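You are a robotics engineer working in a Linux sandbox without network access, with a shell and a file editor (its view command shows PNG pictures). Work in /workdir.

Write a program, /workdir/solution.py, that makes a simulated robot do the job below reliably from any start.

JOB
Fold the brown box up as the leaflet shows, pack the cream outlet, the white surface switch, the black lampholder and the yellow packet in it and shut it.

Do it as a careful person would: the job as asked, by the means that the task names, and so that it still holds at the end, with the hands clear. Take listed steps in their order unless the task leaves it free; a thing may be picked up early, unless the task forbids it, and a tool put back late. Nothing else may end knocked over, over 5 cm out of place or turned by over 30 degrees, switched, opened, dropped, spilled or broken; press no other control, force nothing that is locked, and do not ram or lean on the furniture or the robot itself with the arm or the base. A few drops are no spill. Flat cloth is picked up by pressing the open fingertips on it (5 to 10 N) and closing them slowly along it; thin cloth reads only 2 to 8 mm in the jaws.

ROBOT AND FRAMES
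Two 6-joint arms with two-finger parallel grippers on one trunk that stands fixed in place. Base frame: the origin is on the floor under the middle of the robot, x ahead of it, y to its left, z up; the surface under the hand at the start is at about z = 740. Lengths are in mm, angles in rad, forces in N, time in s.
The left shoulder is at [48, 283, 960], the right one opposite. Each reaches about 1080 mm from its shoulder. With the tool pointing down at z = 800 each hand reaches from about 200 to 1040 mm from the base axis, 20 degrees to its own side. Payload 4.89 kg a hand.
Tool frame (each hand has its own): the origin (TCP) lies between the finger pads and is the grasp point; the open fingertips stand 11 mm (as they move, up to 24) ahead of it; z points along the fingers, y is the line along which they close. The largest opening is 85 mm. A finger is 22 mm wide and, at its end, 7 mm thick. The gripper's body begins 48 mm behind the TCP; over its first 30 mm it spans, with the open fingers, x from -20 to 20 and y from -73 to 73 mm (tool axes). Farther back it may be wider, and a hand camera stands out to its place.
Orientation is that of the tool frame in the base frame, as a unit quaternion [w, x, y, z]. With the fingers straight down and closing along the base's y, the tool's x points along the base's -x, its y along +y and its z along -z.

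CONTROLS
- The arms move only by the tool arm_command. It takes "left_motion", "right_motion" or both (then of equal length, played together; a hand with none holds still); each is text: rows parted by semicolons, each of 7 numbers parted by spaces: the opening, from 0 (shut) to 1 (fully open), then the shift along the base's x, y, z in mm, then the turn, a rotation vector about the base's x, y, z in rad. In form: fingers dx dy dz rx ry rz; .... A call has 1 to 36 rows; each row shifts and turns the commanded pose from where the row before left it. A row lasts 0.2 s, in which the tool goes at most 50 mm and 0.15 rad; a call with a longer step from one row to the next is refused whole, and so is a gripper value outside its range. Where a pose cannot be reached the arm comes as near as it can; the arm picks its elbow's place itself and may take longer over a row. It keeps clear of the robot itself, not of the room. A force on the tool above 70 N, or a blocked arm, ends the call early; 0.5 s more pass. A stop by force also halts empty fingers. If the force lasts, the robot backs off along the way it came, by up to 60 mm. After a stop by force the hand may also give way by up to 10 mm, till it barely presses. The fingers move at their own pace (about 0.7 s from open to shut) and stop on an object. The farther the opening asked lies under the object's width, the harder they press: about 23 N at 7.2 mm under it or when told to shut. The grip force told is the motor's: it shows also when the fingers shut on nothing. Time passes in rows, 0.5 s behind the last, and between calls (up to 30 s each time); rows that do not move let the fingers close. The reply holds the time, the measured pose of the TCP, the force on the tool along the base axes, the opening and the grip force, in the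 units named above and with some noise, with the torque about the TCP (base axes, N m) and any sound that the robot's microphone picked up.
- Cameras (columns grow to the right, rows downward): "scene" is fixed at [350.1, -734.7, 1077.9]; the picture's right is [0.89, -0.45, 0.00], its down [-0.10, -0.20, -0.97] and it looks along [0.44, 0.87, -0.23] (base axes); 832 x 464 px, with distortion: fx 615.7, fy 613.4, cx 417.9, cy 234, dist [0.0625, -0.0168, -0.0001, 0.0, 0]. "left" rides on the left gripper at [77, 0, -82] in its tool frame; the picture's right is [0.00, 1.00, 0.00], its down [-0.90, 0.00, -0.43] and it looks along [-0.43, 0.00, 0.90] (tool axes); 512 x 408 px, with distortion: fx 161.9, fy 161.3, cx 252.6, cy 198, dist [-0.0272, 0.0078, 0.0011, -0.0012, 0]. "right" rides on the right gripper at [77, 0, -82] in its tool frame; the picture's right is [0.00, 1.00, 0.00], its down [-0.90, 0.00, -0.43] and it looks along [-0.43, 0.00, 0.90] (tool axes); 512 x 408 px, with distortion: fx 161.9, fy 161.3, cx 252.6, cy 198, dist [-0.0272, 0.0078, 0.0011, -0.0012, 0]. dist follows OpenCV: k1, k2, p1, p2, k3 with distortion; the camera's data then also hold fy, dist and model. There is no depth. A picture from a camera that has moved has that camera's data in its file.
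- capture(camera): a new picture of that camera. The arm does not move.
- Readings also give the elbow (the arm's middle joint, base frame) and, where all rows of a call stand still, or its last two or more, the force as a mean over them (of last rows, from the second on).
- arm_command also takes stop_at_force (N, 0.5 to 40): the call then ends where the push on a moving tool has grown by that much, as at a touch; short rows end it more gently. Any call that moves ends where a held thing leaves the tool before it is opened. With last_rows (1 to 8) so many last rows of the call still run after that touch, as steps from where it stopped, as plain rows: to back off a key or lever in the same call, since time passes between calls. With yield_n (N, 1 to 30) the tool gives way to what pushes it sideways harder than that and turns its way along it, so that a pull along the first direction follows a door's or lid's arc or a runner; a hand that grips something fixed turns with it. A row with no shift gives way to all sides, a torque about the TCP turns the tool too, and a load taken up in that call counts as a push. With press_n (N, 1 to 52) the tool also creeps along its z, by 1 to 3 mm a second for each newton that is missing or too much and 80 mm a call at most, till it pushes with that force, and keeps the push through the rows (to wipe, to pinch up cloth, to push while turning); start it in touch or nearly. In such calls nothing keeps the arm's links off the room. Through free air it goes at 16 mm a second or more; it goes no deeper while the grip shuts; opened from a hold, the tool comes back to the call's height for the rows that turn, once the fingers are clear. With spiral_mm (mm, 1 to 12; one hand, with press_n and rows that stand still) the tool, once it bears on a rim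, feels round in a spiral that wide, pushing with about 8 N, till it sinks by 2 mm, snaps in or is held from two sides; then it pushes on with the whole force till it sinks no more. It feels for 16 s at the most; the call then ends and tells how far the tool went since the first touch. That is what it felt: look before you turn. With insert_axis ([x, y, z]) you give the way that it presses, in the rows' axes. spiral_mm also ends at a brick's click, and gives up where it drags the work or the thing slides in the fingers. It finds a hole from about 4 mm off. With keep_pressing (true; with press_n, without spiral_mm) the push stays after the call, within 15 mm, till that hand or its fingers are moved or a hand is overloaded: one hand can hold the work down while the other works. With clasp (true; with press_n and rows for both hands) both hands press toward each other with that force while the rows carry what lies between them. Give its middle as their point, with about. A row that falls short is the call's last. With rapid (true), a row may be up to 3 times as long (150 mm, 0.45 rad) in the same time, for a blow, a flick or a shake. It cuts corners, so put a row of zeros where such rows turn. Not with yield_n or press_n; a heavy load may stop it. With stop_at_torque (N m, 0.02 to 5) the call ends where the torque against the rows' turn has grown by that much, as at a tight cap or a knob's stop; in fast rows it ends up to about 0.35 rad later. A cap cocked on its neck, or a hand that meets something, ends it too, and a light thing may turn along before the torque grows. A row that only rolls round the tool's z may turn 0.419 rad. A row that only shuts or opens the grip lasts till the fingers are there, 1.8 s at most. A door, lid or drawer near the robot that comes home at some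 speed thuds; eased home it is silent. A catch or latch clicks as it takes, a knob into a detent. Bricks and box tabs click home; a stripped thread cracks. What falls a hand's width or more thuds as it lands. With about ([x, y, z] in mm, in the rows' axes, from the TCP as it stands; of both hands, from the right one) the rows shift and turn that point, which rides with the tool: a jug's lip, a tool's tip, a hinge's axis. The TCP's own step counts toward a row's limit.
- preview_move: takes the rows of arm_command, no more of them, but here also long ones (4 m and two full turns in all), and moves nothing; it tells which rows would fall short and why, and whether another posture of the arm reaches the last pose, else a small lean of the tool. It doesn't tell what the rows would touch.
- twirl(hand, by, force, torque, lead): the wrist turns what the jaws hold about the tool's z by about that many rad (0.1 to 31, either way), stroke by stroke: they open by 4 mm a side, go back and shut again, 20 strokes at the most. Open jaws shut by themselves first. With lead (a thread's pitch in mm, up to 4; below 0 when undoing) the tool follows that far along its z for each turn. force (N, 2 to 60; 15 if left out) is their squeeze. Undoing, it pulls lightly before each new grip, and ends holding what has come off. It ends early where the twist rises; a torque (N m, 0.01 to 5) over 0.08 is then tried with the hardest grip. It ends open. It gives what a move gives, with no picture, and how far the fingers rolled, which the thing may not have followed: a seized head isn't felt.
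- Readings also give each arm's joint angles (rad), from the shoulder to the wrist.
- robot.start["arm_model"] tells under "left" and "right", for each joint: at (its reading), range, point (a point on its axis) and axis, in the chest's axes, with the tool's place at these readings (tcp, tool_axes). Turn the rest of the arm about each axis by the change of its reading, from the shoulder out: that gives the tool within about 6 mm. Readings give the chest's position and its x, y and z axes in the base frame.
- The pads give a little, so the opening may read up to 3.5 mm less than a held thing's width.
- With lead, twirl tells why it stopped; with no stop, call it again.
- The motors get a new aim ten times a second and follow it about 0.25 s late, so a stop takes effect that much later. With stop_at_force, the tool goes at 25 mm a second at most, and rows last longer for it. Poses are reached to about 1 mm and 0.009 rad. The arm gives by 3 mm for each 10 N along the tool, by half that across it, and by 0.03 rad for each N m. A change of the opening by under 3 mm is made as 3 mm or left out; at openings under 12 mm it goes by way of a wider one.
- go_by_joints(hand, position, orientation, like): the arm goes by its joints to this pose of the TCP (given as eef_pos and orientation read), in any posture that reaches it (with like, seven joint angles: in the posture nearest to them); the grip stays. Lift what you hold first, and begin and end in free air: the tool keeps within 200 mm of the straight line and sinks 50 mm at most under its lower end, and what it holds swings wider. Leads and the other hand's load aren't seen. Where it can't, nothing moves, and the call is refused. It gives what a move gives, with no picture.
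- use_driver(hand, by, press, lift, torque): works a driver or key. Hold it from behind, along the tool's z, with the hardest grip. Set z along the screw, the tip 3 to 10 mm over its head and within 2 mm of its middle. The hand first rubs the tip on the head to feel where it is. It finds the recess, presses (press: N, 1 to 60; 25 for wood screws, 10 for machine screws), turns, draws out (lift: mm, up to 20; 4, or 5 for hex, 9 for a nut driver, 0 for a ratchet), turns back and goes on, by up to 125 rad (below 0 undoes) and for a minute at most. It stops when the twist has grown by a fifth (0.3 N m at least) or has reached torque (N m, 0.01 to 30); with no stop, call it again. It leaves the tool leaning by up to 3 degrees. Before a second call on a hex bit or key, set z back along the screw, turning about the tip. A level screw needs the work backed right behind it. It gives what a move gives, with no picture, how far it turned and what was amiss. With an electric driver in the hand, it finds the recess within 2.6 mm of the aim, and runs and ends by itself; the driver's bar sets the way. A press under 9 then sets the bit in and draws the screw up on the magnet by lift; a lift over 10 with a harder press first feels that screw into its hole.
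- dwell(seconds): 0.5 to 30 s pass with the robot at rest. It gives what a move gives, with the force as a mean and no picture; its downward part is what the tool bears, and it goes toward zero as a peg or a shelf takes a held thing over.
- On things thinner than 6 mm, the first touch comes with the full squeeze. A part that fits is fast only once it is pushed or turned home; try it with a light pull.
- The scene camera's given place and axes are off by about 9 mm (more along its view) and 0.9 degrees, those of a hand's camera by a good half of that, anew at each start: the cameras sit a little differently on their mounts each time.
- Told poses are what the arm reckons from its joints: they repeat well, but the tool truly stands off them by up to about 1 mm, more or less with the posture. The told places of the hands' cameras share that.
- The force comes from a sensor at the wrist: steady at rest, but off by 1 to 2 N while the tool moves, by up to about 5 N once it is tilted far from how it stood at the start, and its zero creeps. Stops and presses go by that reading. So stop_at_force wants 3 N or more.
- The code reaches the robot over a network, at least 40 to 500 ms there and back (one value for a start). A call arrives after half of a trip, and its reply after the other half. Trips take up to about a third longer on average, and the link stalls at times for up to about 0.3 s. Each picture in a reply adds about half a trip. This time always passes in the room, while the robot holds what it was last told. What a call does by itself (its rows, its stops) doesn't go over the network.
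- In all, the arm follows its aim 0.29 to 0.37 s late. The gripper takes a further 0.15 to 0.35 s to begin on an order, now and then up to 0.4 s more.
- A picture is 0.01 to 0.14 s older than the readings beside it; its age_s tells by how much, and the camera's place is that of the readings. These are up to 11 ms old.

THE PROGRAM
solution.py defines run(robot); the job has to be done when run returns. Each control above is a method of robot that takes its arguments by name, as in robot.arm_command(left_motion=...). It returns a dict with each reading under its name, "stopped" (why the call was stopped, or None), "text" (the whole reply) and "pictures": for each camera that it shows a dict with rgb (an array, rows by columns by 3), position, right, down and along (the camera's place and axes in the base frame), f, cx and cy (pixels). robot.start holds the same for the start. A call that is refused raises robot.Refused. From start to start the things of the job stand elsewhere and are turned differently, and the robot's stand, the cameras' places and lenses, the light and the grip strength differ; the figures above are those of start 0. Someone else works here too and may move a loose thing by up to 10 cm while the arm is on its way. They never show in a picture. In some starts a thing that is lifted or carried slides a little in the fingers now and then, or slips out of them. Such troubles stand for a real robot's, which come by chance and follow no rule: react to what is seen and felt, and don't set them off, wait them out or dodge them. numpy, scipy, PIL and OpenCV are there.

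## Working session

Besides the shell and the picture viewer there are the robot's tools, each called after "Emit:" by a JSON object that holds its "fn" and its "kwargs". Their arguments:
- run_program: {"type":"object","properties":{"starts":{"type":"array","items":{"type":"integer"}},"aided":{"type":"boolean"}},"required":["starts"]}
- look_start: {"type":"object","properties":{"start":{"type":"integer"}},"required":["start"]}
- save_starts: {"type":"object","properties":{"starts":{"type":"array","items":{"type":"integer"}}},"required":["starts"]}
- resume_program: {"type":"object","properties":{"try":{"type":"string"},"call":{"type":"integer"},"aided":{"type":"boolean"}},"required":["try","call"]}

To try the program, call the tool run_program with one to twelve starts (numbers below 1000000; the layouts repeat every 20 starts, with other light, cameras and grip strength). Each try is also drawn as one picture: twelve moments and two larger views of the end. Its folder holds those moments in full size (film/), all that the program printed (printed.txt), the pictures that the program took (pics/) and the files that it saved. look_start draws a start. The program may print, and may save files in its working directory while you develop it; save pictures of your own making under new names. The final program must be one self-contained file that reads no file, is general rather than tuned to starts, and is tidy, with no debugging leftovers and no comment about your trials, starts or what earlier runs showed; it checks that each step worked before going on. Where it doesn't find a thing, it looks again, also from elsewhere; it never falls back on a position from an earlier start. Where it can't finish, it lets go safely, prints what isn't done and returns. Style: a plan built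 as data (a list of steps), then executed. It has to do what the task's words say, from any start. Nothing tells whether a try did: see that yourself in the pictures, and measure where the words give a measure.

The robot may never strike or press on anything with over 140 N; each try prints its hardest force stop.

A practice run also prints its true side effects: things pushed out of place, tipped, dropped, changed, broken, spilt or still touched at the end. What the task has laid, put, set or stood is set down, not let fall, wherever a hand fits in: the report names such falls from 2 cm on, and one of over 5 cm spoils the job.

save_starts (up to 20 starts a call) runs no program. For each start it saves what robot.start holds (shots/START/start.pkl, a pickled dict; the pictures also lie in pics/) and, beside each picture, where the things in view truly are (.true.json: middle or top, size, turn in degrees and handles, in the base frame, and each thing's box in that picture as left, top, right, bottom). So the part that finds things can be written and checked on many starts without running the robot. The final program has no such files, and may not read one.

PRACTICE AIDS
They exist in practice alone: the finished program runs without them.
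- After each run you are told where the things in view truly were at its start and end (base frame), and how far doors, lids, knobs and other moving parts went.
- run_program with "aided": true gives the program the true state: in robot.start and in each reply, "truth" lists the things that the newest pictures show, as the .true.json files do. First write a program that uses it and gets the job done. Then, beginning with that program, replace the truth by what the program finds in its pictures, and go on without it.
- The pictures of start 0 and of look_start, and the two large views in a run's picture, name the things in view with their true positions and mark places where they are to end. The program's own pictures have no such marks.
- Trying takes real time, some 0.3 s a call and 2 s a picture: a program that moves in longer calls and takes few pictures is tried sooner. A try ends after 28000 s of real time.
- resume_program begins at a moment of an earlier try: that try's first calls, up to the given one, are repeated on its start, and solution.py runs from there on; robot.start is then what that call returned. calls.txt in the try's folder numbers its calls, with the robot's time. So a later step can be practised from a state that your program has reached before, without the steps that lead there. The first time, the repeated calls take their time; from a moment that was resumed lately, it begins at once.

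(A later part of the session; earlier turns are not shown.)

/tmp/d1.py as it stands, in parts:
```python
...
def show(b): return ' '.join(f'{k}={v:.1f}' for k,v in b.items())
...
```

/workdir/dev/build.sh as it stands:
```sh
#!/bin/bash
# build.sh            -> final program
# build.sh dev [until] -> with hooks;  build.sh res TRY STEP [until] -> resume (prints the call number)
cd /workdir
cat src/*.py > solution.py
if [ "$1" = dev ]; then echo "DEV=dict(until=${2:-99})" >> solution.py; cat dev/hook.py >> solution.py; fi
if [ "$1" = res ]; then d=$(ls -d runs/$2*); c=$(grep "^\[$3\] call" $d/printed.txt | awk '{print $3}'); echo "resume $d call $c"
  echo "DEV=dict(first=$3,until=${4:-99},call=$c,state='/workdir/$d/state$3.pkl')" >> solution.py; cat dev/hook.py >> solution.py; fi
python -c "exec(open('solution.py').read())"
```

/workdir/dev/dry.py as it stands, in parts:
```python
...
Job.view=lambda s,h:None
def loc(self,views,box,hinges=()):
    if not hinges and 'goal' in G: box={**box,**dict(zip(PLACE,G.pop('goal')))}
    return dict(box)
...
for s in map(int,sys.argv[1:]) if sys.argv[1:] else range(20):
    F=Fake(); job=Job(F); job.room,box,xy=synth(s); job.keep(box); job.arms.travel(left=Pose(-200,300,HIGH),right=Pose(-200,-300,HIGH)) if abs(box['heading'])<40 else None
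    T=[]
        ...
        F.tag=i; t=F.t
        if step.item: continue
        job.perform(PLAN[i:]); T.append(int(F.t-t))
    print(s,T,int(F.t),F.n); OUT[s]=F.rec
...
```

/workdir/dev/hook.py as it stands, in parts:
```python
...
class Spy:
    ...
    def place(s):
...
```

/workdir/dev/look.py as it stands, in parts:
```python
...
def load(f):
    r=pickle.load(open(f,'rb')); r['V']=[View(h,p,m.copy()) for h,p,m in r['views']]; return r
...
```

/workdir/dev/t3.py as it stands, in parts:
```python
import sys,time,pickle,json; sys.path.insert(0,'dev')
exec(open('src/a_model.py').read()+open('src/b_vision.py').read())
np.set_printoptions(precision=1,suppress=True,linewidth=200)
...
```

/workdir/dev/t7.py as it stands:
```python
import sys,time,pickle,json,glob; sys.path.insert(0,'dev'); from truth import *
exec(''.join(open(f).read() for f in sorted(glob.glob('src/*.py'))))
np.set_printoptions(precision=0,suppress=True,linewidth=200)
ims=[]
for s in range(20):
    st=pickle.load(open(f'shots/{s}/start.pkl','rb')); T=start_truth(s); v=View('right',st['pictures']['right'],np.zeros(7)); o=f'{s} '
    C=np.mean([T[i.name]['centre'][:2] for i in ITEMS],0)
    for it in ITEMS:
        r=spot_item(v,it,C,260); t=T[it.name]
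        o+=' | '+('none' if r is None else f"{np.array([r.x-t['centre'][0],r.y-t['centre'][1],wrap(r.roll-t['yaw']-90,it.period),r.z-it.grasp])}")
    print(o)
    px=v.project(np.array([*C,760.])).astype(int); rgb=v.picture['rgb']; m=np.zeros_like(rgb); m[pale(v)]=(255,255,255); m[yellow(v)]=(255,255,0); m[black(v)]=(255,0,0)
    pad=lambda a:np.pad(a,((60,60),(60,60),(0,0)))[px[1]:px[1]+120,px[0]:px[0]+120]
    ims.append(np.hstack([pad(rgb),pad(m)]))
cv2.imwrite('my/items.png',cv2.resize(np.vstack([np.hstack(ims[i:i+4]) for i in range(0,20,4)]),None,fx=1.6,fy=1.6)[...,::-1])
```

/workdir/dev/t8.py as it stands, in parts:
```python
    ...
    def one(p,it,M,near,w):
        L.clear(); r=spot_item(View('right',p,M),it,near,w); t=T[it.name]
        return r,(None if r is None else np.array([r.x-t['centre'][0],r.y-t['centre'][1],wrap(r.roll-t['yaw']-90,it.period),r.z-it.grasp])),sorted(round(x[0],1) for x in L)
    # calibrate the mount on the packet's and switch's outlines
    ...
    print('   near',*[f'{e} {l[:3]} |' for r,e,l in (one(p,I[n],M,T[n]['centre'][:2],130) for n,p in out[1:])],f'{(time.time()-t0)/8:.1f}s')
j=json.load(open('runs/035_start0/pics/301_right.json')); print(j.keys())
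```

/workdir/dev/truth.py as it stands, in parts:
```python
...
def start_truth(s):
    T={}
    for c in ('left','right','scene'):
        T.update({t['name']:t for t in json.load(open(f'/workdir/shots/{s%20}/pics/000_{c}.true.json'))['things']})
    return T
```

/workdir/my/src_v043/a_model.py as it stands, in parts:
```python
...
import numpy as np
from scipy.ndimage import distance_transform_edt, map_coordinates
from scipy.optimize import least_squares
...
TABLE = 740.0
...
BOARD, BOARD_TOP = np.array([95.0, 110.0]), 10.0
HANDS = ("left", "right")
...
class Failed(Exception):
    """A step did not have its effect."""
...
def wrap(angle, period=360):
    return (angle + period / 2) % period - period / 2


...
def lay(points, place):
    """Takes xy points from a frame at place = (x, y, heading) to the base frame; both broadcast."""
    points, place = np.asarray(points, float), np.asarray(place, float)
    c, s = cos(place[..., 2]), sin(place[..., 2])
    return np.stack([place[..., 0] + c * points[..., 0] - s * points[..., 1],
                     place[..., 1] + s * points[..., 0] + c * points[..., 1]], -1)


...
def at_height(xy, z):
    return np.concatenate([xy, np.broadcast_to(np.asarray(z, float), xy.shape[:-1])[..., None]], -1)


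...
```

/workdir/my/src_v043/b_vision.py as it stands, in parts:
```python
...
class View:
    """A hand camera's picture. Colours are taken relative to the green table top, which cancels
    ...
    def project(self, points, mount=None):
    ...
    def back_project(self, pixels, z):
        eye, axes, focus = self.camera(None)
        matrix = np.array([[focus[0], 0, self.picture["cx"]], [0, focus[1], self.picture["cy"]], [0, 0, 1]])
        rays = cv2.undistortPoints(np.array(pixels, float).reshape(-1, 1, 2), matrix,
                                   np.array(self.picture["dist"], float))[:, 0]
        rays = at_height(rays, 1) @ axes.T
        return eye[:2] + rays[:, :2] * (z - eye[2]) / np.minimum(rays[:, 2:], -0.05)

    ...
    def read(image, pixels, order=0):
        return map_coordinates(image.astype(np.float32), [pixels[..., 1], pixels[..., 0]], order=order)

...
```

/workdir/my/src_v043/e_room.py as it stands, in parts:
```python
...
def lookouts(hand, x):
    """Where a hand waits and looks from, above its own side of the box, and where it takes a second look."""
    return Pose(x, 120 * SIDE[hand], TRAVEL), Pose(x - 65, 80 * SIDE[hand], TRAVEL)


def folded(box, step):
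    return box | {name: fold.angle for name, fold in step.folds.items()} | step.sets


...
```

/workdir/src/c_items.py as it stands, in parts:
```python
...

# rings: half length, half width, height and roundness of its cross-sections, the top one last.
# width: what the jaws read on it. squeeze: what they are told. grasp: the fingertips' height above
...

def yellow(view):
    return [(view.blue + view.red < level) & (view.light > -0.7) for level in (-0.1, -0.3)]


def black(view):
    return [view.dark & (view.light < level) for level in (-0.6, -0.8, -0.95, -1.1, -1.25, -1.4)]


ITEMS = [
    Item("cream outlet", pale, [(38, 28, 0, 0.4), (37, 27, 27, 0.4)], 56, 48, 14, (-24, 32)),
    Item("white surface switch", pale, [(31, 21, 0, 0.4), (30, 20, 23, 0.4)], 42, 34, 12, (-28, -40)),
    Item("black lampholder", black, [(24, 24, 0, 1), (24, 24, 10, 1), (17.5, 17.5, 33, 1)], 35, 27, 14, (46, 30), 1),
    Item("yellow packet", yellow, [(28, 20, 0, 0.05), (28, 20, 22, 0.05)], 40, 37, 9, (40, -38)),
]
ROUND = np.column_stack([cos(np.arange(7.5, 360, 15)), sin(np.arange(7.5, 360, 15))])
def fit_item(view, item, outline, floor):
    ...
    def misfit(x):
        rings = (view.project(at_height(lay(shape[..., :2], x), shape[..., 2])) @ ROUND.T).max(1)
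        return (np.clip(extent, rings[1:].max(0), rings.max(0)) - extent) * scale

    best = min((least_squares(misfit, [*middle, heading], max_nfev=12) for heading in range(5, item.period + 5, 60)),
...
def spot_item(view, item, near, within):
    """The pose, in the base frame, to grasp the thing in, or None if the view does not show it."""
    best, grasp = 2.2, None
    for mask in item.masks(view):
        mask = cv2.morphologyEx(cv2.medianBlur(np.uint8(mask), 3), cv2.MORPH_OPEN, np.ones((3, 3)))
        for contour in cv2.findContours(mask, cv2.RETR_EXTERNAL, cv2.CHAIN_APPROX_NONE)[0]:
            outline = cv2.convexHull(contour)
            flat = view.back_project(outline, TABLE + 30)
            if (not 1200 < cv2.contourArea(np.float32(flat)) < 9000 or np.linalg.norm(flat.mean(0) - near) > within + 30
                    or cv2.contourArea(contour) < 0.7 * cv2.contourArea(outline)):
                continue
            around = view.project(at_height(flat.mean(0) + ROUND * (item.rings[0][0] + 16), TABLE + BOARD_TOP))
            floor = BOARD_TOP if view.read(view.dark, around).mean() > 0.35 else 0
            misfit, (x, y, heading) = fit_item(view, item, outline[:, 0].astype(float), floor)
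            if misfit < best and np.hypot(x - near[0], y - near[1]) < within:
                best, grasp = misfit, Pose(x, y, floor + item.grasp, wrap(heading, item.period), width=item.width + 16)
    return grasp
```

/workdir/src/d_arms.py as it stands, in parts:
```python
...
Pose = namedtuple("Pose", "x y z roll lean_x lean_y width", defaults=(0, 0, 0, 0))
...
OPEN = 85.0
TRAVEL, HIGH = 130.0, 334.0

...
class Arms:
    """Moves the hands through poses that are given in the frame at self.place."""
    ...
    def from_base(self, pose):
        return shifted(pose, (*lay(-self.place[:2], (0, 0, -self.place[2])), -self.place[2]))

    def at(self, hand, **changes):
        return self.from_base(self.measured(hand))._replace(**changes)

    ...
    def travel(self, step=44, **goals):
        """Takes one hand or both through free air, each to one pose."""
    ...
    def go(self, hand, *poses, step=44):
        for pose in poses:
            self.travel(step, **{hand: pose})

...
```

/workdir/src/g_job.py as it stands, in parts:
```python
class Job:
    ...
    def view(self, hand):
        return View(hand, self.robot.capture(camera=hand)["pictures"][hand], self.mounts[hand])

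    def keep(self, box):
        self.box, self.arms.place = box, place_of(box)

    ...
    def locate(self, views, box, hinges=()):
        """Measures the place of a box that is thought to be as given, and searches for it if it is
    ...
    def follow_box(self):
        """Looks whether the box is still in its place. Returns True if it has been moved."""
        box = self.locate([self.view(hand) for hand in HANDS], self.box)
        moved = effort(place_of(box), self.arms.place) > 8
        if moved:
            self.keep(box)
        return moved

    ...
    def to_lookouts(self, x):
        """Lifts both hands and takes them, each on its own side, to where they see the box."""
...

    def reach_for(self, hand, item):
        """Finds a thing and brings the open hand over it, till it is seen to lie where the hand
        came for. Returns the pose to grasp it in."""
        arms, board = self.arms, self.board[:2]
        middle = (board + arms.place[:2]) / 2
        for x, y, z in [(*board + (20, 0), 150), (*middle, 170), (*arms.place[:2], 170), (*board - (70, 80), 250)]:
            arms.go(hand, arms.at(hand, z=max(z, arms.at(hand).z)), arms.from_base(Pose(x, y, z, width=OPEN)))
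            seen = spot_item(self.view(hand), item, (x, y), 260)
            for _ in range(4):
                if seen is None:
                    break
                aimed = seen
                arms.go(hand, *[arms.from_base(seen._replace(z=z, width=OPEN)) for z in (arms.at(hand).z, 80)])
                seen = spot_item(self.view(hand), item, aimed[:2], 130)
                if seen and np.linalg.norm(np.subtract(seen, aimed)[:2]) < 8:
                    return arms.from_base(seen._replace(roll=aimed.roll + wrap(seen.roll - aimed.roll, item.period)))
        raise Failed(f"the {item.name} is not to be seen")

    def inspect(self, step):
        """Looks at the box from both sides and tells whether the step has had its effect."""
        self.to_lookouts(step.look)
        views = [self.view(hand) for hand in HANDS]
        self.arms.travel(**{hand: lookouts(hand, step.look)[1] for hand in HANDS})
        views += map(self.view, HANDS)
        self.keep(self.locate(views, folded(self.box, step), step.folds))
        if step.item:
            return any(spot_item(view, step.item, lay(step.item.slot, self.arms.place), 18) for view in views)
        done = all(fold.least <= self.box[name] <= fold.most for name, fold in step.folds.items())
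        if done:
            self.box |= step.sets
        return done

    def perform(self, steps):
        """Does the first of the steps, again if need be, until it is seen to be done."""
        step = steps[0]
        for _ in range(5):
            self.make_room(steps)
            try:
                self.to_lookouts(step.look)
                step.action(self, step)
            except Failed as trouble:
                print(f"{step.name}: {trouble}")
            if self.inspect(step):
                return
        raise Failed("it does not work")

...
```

View /workdir/my/items.png

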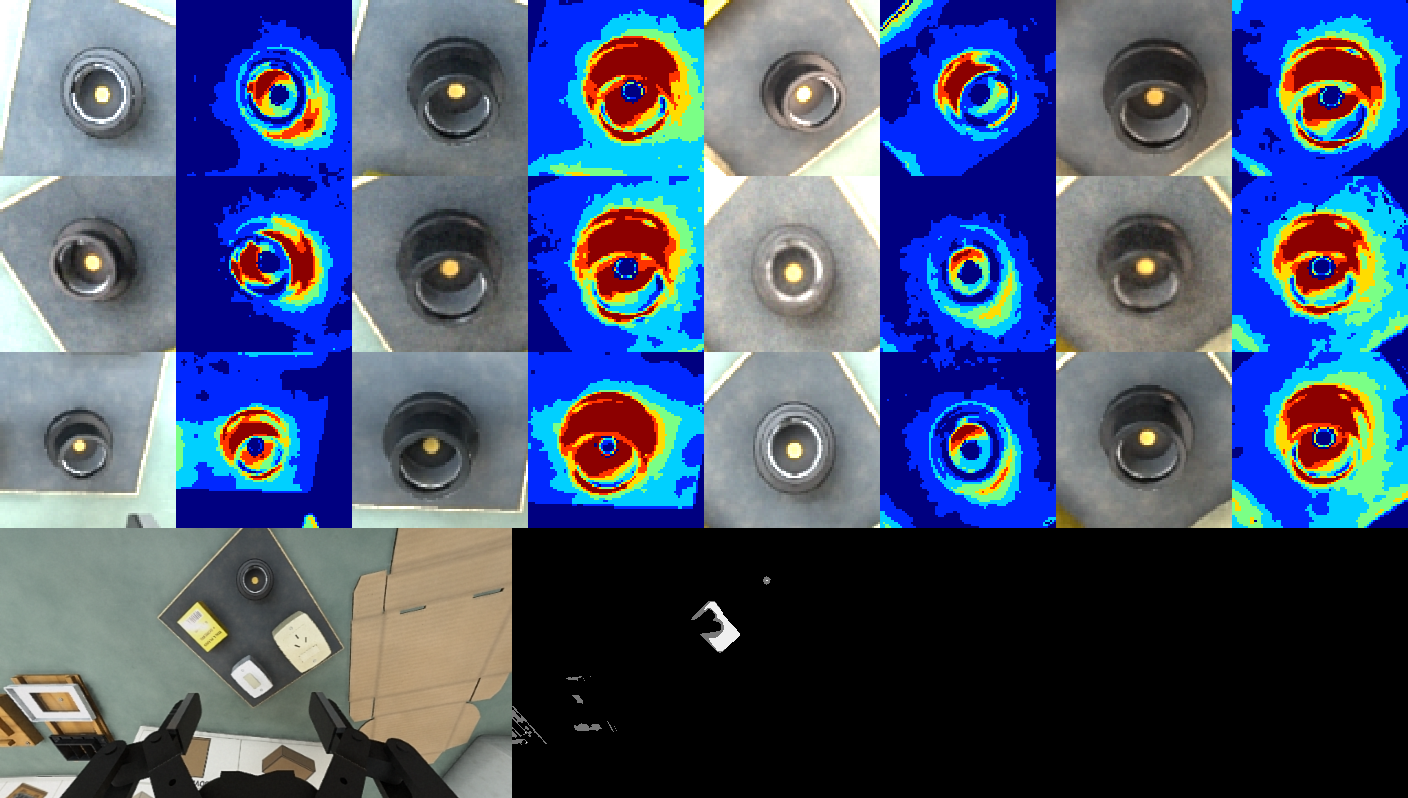

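```bash
cd /workdir && python - <<'EOF'
p='src/c_items.py'; s=open(p).read()
a=s.index('def yellow'); b=s.index('ITEMS = [')
s=s[:a]+'''def yellow(view):
    hue = (view.blue + view.red < -0.1) & (view.light > -0.7)
    glare = (cv2.dilate(np.uint8(hue), np.ones((15, 15))) > 0) & (view.light > 0.3) & ~view.card
    return [hue, hue | glare]


def brass(view):
    """The black lampholder hardly shows on the dark board, but the contact in its middle does."""
    warm = (view.red - view.blue > 0.45) & (view.light > -0.9)
    patches = label(warm | ~view.dark)[0]
    return [warm & (np.bincount(patches.ravel())[patches] < 250)]


'''+s[b:]
s=s.replace('black, [(24, 24, 0, 1), (24, 24, 10, 1), (17.5, 17.5, 33, 1)]','brass, [(4, 4, 14, 1), (4, 4, 15, 1)]')
s=s.replace("# rings: half length, half width, height and roundness of its cross-sections, the top one last.","# rings: half length, half width, height and roundness of the foot and the top of what the masks show.")
s=s.replace('''            flat = view.back_project(outline, TABLE + 30)
            if (not 1200 < cv2.contourArea(np.float32(flat)) < 9000 or np.linalg.norm(flat.mean(0) - near) > within + 30
                    or cv2.contourArea(contour) < 0.7 * cv2.contourArea(outline)):
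                continue
            around = view.project(at_height(flat.mean(0) + ROUND * (item.rings[0][0] + 16), TABLE + BOARD_TOP))
''','''            flat = view.back_project(outline, TABLE + 30)
            size = cv2.contourArea(np.float32(flat)) / (4 * np.prod(item.rings[1][:2]))
            if not 0.2 < size < 2.2 or np.linalg.norm(flat.mean(0) - near) > within + 30:
                continue
            around = view.project(at_height(flat.mean(0) + ROUND * (item.width / 2 + 24), TABLE + BOARD_TOP))
''')
s=s.replace('''        rings = (view.project(at_height(lay(shape[..., :2], x), shape[..., 2])) @ ROUND.T).max(1)
        return (np.clip(extent, rings[1:].max(0), rings.max(0)) - extent) * scale
''','''        foot, top = (view.project(at_height(lay(shape[..., :2], x), shape[..., 2])) @ ROUND.T).max(1)
        return (np.clip(extent, top, np.maximum(foot, top)) - extent) * scale
''')
s=s.replace("cv2.morphologyEx(cv2.medianBlur(np.uint8(mask), 3), cv2.MORPH_OPEN, np.ones((3, 3)))","cv2.morphologyEx(np.uint8(mask), cv2.MORPH_OPEN, np.ones((3, 3)))")
open(p,'w').write(s)
p='src/a_model.py'; s=open(p).read()
s=s.replace("distance_transform_edt, map_coordinates","distance_transform_edt, label, map_coordinates"); open(p,'w').write(s)
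p='dev/t8.py'; s=open(p).read()
s=s.replace("sorted(round(x[0],1) for x in L)","sorted(round(float(x[0]),1) for x in L)")
s=s[:s.index("j=json.load")]+'''
for n in (269,280,291,301):
    p=json.load(open(f'runs/035_start0/pics/{n}_right.json')); p['rgb']=cv2.imread(f'runs/035_start0/pics/{n}_right.png')[...,::-1]
    v=View('right',p,np.array([0,0,0,0,0,0,0.])); o=str(n)
    for it in ITEMS:
        L.clear(); r=spot_item(v,it,v.eye[:2],400); o+=f" | {None if r is None else np.array(r[:4])} {sorted(round(float(x[0]),1) for x in L)[:3]}"
    print(o)
'''
open(p,'w').write(s)
EOF
python dev/t8.py; python dev/t7.py 2>&1 | head -20
```

```text
23 [-5.6 -0.9  4.6] [-0.2  0.1  0.2]
   far  [ 0.8 -0.5  1.7 10. ] [0.4, 0.6, 0.9] | [-1.  -0.7  2.3 10. ] [0.2, 0.3, 0.6] | [ 3.6  1.  -0.1 10. ] [0.8] | [ 1.8  1.3  2.  10. ] [0.4, 0.4] |
   near [-0.2  1.3  0.3 10. ] [0.3, 0.5, 3.6] | [-0.2 -0.4  0.6 10. ] [0.2, 0.3, 0.3] | [-0.8  0.8  0.  10. ] [0.2] | [ 0.4 -0.8  0.5 10. ] [0.1, 0.1] | 0.1s
24 [-3.5 -3.5 14.7] [-0.2 -0.   0.3]
   far  [ 0.2 -0.  -1.1 10. ] [0.2, 0.3, 0.9] | [ 1.3  1.   0.3 10. ] [0.2, 0.4, 0.5] | [ 2.1 -2.6  0.1 10. ] [1.4] | [ 4.  -0.  -0.3 10. ] [0.6, 0.6] |
   near [ 0.6 -0.4 -0.6 10. ] [0.4, 0.5, 0.9] | [-0.2 -0.5  0.2 10. ] [0.2, 0.3, 0.4] | [-0.5 -0.2 -0.  10. ] [0.2] | [-0.5  0.8  0.7 10. ] [0.2, 0.2] | 0.1s
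26 [-2.7 -2.2 16. ] [-0.2 -0.2  0.4]
   far  [ 0.8 -0.6  0.4 10. ] [1.3, 1.6, 2.0] | [-0.7 -1.  -0.  10. ] [0.4, 0.5, 0.9] | [ 0.9  2.4 -0.3 10. ] [1.6] | [-0.8  1.6 -2.1 10. ] [0.4, 0.4, 28.9] |
   near [-0.3 -0.8 -0.2 10. ] [0.5, 0.5, 0.6] | [-0.1  0.1  0.1 10. ] [0.4, 0.5, 0.6] | [-0.9  0.7 -0.1 10. ] [0.1] | [ 0.1  1.6  0.3 10. ] [0.4, 0.4] | 0.1s
28 [ 0.3 -1.3  3.2] [ 0.   0.1 -0.1]
   far  [ 0.7 -1.8  0.5 10. ] [0.4, 0.5, 0.5] | [-0.6 -0.8  0.4 10. ] [0.1, 0.4, 0.4] | [ 3.  -0.1  0.2 10. ] [1.4] | [ 1.6  4.5 -0.6 10. ] [1.1, 1.8] |
   near [ 0.2  0.2 -0.4 10. ] [0.4, 0.5, 0.6] | [ 0.1 -0.2 -0.3 10. ] [0.3, 0.3, 0.4] | [-1.2 -0.  -0.2 10. ] [0.3] | [-0.   0.3 -0.2 10. ] [0.2, 0.2] | 0.1s
33 [ 4.8 -3.1  0.1] [-0.1  0.1  0. ]
   far  [ 2.2 -1.3 -0.1 10. ] [0.4, 0.5, 0.8] | [ 3.4 -0.6 -1.4 10. ] [0.4, 0.6, 1.1] | [-0.6 -2.9 -0.2 10. ] [0.6] | [ 2.6 -1.9  1.  10. ] [0.7, 0.9] |
   near [ 0.3  0.3 -0.3 10. ] [0.3, 0.5, 3.0] | [ 0.1 -0.4 -0.2 10. ] [0.2, 0.3, 0.4] | [-0.4 -0.1 -0.5 10. ] [0.5] | [-0.3  0.2 -0.6 10. ] [0.2, 0.2, 10.0] | 0.1s
37 [-0.5  1.9 -0. ] [-0.2 -0.1  0.3]
   far  [ 1.8 -2.1  0.4 10. ] [0.3, 0.4, 0.4] | [-0.3  0.1  2.3 10. ] [0.3, 0.3, 0.4] | [ 4.9 -0.6  0.1 10. ] [1.1] | [ 2.2  3.1 -0.4 10. ] [1.0, 1.4, 226.2] |
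   near [ 1.1  1.2  0.3 10. ] [0.4, 0.4, 0.6] | [ 0.2  0.3  0.1 10. ] [0.1, 0.2, 0.4] | [ 0.1  0.4  0.  10. ] [0.2] | [-0.7 -0.8  0.8 10. ] [0.2, 0.2] | 0.1s
269 | [557.2 251.5  14.    0.3] [1.0, 1.4, 1.9] | None [3.1, 4.8, 8.4] | None [] | None [24.9, 25.1, 59.2]
280 | [554.4 256.3  14.    0.6] [0.9, 1.0, 1.1] | [551.2 180.4  12.   -0.8] [0.6, 0.8, 1.2] | None [] | [ 618.7 -118.7   19.     0.3] [1.8, 1.9, 12.4]
291 | None [2.4, 2.9, 3.4] | [548.  177.9  12.   -0.8] [1.0, 1.3, 1.7] | None [] | None [25.6, 25.6, 27.7]
301 | [554.1 256.2  14.   -1.3] [2.0, 2.3, 2.7] | [547.5 180.4  12.   -0.8] [1.8, 2.1, 2.7] | None [] | [611.  180.7   9.   -1.6] [1.3, 1.3, 22.6]
0  | [-8. -1. -1. 10.] | [-7. -1. -3. 10.] | [-7. -3.  0. 10.] | [-7. -1. -0. 10.]
Traceback (most recent call last):
  File "/workdir/dev/t7.py", line 12, in <module>
    px=v.project(np.array([*C,760.])).astype(int); rgb=v.picture['rgb']; m=np.zeros_like(rgb); m[pale(v)]=(255,255,255); m[yellow(v)]=(255,255,0); m[black(v)]=(255,0,0)
                                                                                               ~^^^^^^^^^
IndexError: boolean index did not match indexed array along axis 0; size of axis is 408 but size of corresponding boolean axis is 3
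```

```bash
cd /workdir && python - <<'EOF'
p='src/g_job.py'; s=open(p).read()
a=s.index('    def reach_for'); b=s.index('    def perform')
s=s[:a]+'''    def reach_for(self, hand, item):
        """Finds a thing and brings the open hand over it, till it is seen to lie where the hand
        came for. Returns the pose to grasp it in."""
        arms = self.arms
        for x, y in [*(self.board[:2] + [(30, 0), (30, 110), (-70, 60), (-70, -60), (30, -110)]), arms.place[:2]]:
            arms.go(hand, arms.at(hand, z=150), arms.from_base(Pose(x, y, 150, width=OPEN)))
            seen = spot_item(self.view(hand), item, (x, y), 260)
            for _ in range(4):
                if seen is None:
                    break
                aimed = seen
                arms.go(hand, *[arms.from_base(aimed._replace(z=z, width=OPEN)) for z in (arms.at(hand).z, HOVER)])
                seen = spot_item(self.view(hand), item, aimed[:2], 130)
                if seen and np.hypot(seen.x - aimed.x, seen.y - aimed.y) < 10:
                    return arms.from_base(seen._replace(roll=aimed.roll + wrap(seen.roll - aimed.roll, item.period)))
        raise Failed(f"the {item.name} is not to be seen")

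    def is_packed(self, hand, item):
        arms = self.arms
        arms.go(hand, arms.at(hand, z=max(HOVER, arms.at(hand).z)), Pose(*item.slot, HOVER, width=OPEN))
        self.follow_box()
        return spot_item(self.view(hand), item, lay(item.slot, arms.place), 15) is not None

    def inspect(self, step):
        """Looks at the box and tells whether the step has had its effect."""
        if step.item:
            return self.is_packed(step.hand, step.item)
        self.to_lookouts(step.look)
        views = [self.view(hand) for hand in HANDS]
        self.arms.travel(**{hand: lookouts(hand, step.look)[1] for hand in HANDS})
        views += map(self.view, HANDS)
        self.keep(self.locate(views, folded(self.box, step), step.folds))
        done = all(fold.least <= self.box[name] <= fold.most for name, fold in step.folds.items())
        if done:
            self.box |= step.sets
        return done

'''+s[b:]
s=s.replace('''                self.to_lookouts(step.look)
                step.action''','''                step.action''')
open(p,'w').write(s)
p='src/d_arms.py'; s=open(p).read()
s=s.replace("TRAVEL, HIGH = 130.0, 334.0","HOVER, TRAVEL, HIGH = 80.0, 130.0, 334.0"); open(p,'w').write(s)
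p='dev/dry.py'; s=open(p).read()
a=s.index("def loc("); b=s.index("OUT={}")
s=s[:a]+'''Job.locate=lambda self,views,box,hinges=():dict(box)
def spot_item(view,item,near,within):
    t=start_truth(s)[item.name]; return Pose(*t['centre'][:2],10+item.grasp,wrap(t['yaw']+90,item.period),width=item.width+16)
_g=Arms.grip
Arms.grip=lambda self,h,w:_g(self,h,w)+3
'''+s[b:]
s=s.replace("        if step.item: continue\n","").replace("job.keep(box);","job.keep(box); job.board=np.r_[np.mean([start_truth(s)[i.name]['centre'][:2] for i in ITEMS],0),0];")
open(p,'w').write(s)
EOF
python dev/dry.py 0 11 16 2>&1 | tail -20
```

```text
0 [79, 78, 85, 69, 118, 103, 44, 77, 97, 78, 53, 28, 27, 26, 27, 84] 1085 416
11 [165, 78, 68, 68, 118, 103, 44, 77, 78, 78, 54, 29, 28, 27, 29, 84] 1136 426
16 [79, 78, 83, 68, 138, 103, 73, 77, 78, 78, 72, 43, 25, 26, 25, 84] 1140 447
```

```bash
cd /workdir && dev/build.sh dev
```

```text
(no output)
```

Emit:
{"fn": "run_program", "kwargs": {"starts": [16], "aided": true}}

```text
start 16: the program ran to its end; ended at 627 s after 310 calls; force stops 5, the hardest at 75 N; side effects: none; picture: runs/046_start16/film.png
truly, at the start (base frame, mm): brown box middle [526.0, 266.0, 741.0], turned -98.0 degrees; cream outlet middle [453.0, -52.0, 765.0], turned 86.0 degrees; brown box inside top [528.0, 266.0, 743.0], turned -98.0 degrees; white surface switch middle [459.0, 39.0, 763.0], turned 86.0 degrees; black lampholder middle [557.0, -60.0, 766.0], turned 86.0 degrees; yellow packet middle [564.0, 32.0, 761.0], turned 86.0 degrees; card box leaflet middle [753.0, -126.0, 873.0], turned -96.0 degrees; brown box left side middle [543.0, 381.0, 741.0], turned to 0.0 degrees (shut 90.0, open 0.0); small black board middle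 [506.0, -11.0, 745.0], turned 86.0 degrees; brown box left back ear middle [647.0, 365.0, 741.0], turned to 0.0 degrees (shut 90.0, open 0.0); brown box left front ear middle [436.0, 396.0, 741.0], turned to -0.0 degrees (shut 90.0, open 0.0); brown box back wall middle [631.0, 251.0, 741.0], turned to -0.0 degrees (shut 90.0, open 0.0); brown box left lid wing middle [749.0, 340.0, 741.0], turned to 0.0 degrees (shut 90.0, open 0.0); white face plate middle [590.0, -445.0, 757.0], turned -90.0 degrees; brown box front wall middle [421.0, 281.0, 741.0], turned to -0.0 degrees (shut 90.0, open 0.0); blue work t-shirt middle [823.0, 574.0, 790.0], its own corners (two of the hem, then the upper outer ends) [[922.0, 531.0, 746.0], [890.0, 549.0, 745.0], [921.0, 614.0, 774.0], [920.0, 599.0, 748.0]], the middle of its top edge [765.0, 596.0, 822.0], 12% lying open
truly, at the end (base frame, mm): brown box middle [541.0, 228.0, 742.0], turned -82.0 degrees; cream outlet middle [453.0, -52.0, 765.0], turned 86.0 degrees; brown box inside top [543.0, 228.0, 743.0], turned -82.0 degrees; white surface switch middle [459.0, 39.0, 763.0], turned 86.0 degrees; black lampholder middle [557.0, -60.0, 766.0], turned 86.0 degrees; yellow packet middle [564.0, 32.0, 761.0], turned 86.0 degrees; brown box left side middle [528.0, 323.0, 766.0], turned to 80.2 degrees (shut 90.0, open 0.0); brown box right side middle [555.0, 133.0, 766.0], turned to 79.1 degrees (shut 90.0, open 0.0); brown box right front ear middle [472.0, 150.0, 771.0], turned to 87.4 degrees (shut 90.0, open 0.0); brown box left front ear middle [453.0, 283.0, 771.0], turned to 87.6 degrees (shut 90.0, open 0.0); brown box left back ear middle [611.0, 307.0, 770.0], turned to 86.8 degrees (shut 90.0, open 0.0);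 brown box right back ear middle [630.0, 170.0, 771.0], turned to 87.9 degrees (shut 90.0, open 0.0); brown box front wall middle [436.0, 213.0, 742.0], turned to 0.0 degrees (shut 90.0, open 0.0); brown box back wall middle [647.0, 243.0, 742.0], turned to 0.0 degrees (shut 90.0, open 0.0); brown box wall top middle [409.0, 209.0, 742.0], turned to 3.1 degrees (shut 90.0, open 0.0); small black board middle [506.0, -11.0, 745.0], turned 86.0 degrees
truly, parts that move: brown box left side turns from 90 (shut) to 0 (open) degrees: 0 at the start, 0 to 135.1 on the way, 80.2 at the end; brown box left back ear turns from 90 (shut) to 0 (open) degrees: 0 at the start, -1.5 to 155 on the way, 86.8 at the end; brown box left front ear turns from 90 (shut) to 0 (open) degrees: -0 at the start, -1.5 to 156 on the way, 87.6 at the end; brown box back wall turns from 90 (shut) to 0 (open) degrees: -0 at the start, -0 to -0 on the way, 0 at the end; brown box left lid wing turns from 90 (shut) to 0 (open) degrees: 0 at the start, 0 to 0 on the way, 0 at the end; brown box front wall turns from 90 (shut) to 0 (open) degrees: -0 at the start, -0 to 0.3 on the way, 0 at the end; brown box wall top turns from 90 (shut) to 0 (open) degrees: -0 at the start, -0.3 to 3.1 on the way, 3.1 at the end; brown box lid turns from 90 (shut) to 0 (open) degrees: -0 at the start, -0 to -0 on the way, -0 at the end
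l 58 115s margin 7
  88 at [527.8 267.6  -8.2] moved [ 0.6  0.5 -0.1] err [-0.1  0.1 -0.2] Ls81/80 c0.000 1s
done: raise the left side
[2] call 89 182s margin -29
  99 at [466.3 303.5 -11.4] moved [ 5.3 -4.2 -1.4] err [ 0.3  0.3 -0. ]  c0.000 0s
  135 at [466.5 305.1 -11.2] moved [ 0.5  1.7 -0.1] err [ 0.2  0.3 -0.2] Lf88/88 Lb88/87 c0.000 2s
done: turn in the left ears
[3] call 136 275s margin 31
  172 at [467.2 305.2 -11. ] moved [0.4 0.5 0.2] err [0.1 0.  0. ] Rf89/88 Rb89/88 c0.000 2s
done: turn in the right ears
[4] call 173 350s margin -110
  183 at [529.3 234.2   2.9] moved [-3.7  9.  -7.1] err [ 0.1 -0.  -0. ]  c0.000 0s
  192 at [535.3 223.3   7.9] moved [ 2.3 -1.9 -2.1] err [ 0.4  0.1 -0.1]  c0.000 0s
roll in the front wall: stopped in row 1 (left hand): the force on the tool passed its limit at 70 N (the readings are from after the stop); the commanded pose is now the measured one
  220 at [537.2 225.1   7.9] moved [ 2.4  1.4 -0.1] err [ 0.1  0.1 -0.2] Rs89/79 Ls89/80 F1/0 T-10/-0 I8 c0.000 4s
roll in the front wall: stopped in row 4 (left hand): the force on the tool passed its limit at 70 N (the readings are from after the stop); the commanded pose is now the measured one
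  245 at [539.1 225.9   7.9] moved [ 2.2  0.5 -0.1] err [ 0.1 -0.1 -0.1] Rs89/79 Ls89/80 F1/0 T-7/3 I6 c0.000 4s
roll in the front wall: stopped in row 5 (left hand): the force on the tool passed its limit at 70 N (the readings are from after the stop); the commanded pose is now the measured one
  266 at [540.1 226.3   7.9] moved [ 1.1  0.2 -0.1] err [ 0.  -0.3 -0.1] Rs89/79 Ls89/80 F1/0 T-9/3 I10 c0.000 4s
roll in the front wall: stopped in row 6 (left hand): the force on the tool passed its limit at 75 N (the readings are from after the stop); the commanded pose is now the measured one
  287 at [540.9 227.    8. ] moved [ 1.1  0.3 -0. ] err [ 0.  -0.2 -0.1] Rs89/79 Ls89/80 F1/0 T-10/3 I11 c0.000 4s
roll in the front wall: stopped in row 6 (left hand): the force on the tool passed its limit at 70 N (the readings are from after the stop); the commanded pose is now the measured one
  308 at [541.6 227.7   8.1] moved [ 0.9  0.2 -0. ] err [0.2 0.  0. ] Rs89/79 Ls89/80 F1/0 T-9/3 I10 c0.000 4s
stopped: it does not work
not done: roll in the front wall, raise the back wall, lay the lid down, fold the flap, fold the left wing, fold the right wing, stand the lid up, pack the cream outlet, pack the white surface switch, pack the black lampholder, pack the yellow packet, shut the lid
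```

```bash
cd /workdir && wc -l src/*.py && ls runs | tail -10
```

```text
  148 src/a_model.py
  191 src/b_vision.py
   72 src/c_items.py
  154 src/d_arms.py
  104 src/e_room.py
  343 src/f_steps.py
  193 src/g_job.py
 1205 total
043_start16
043_start9
044_start9
045_start23
045_start24
045_start26
045_start28
045_start33
045_start37
046_start16
```

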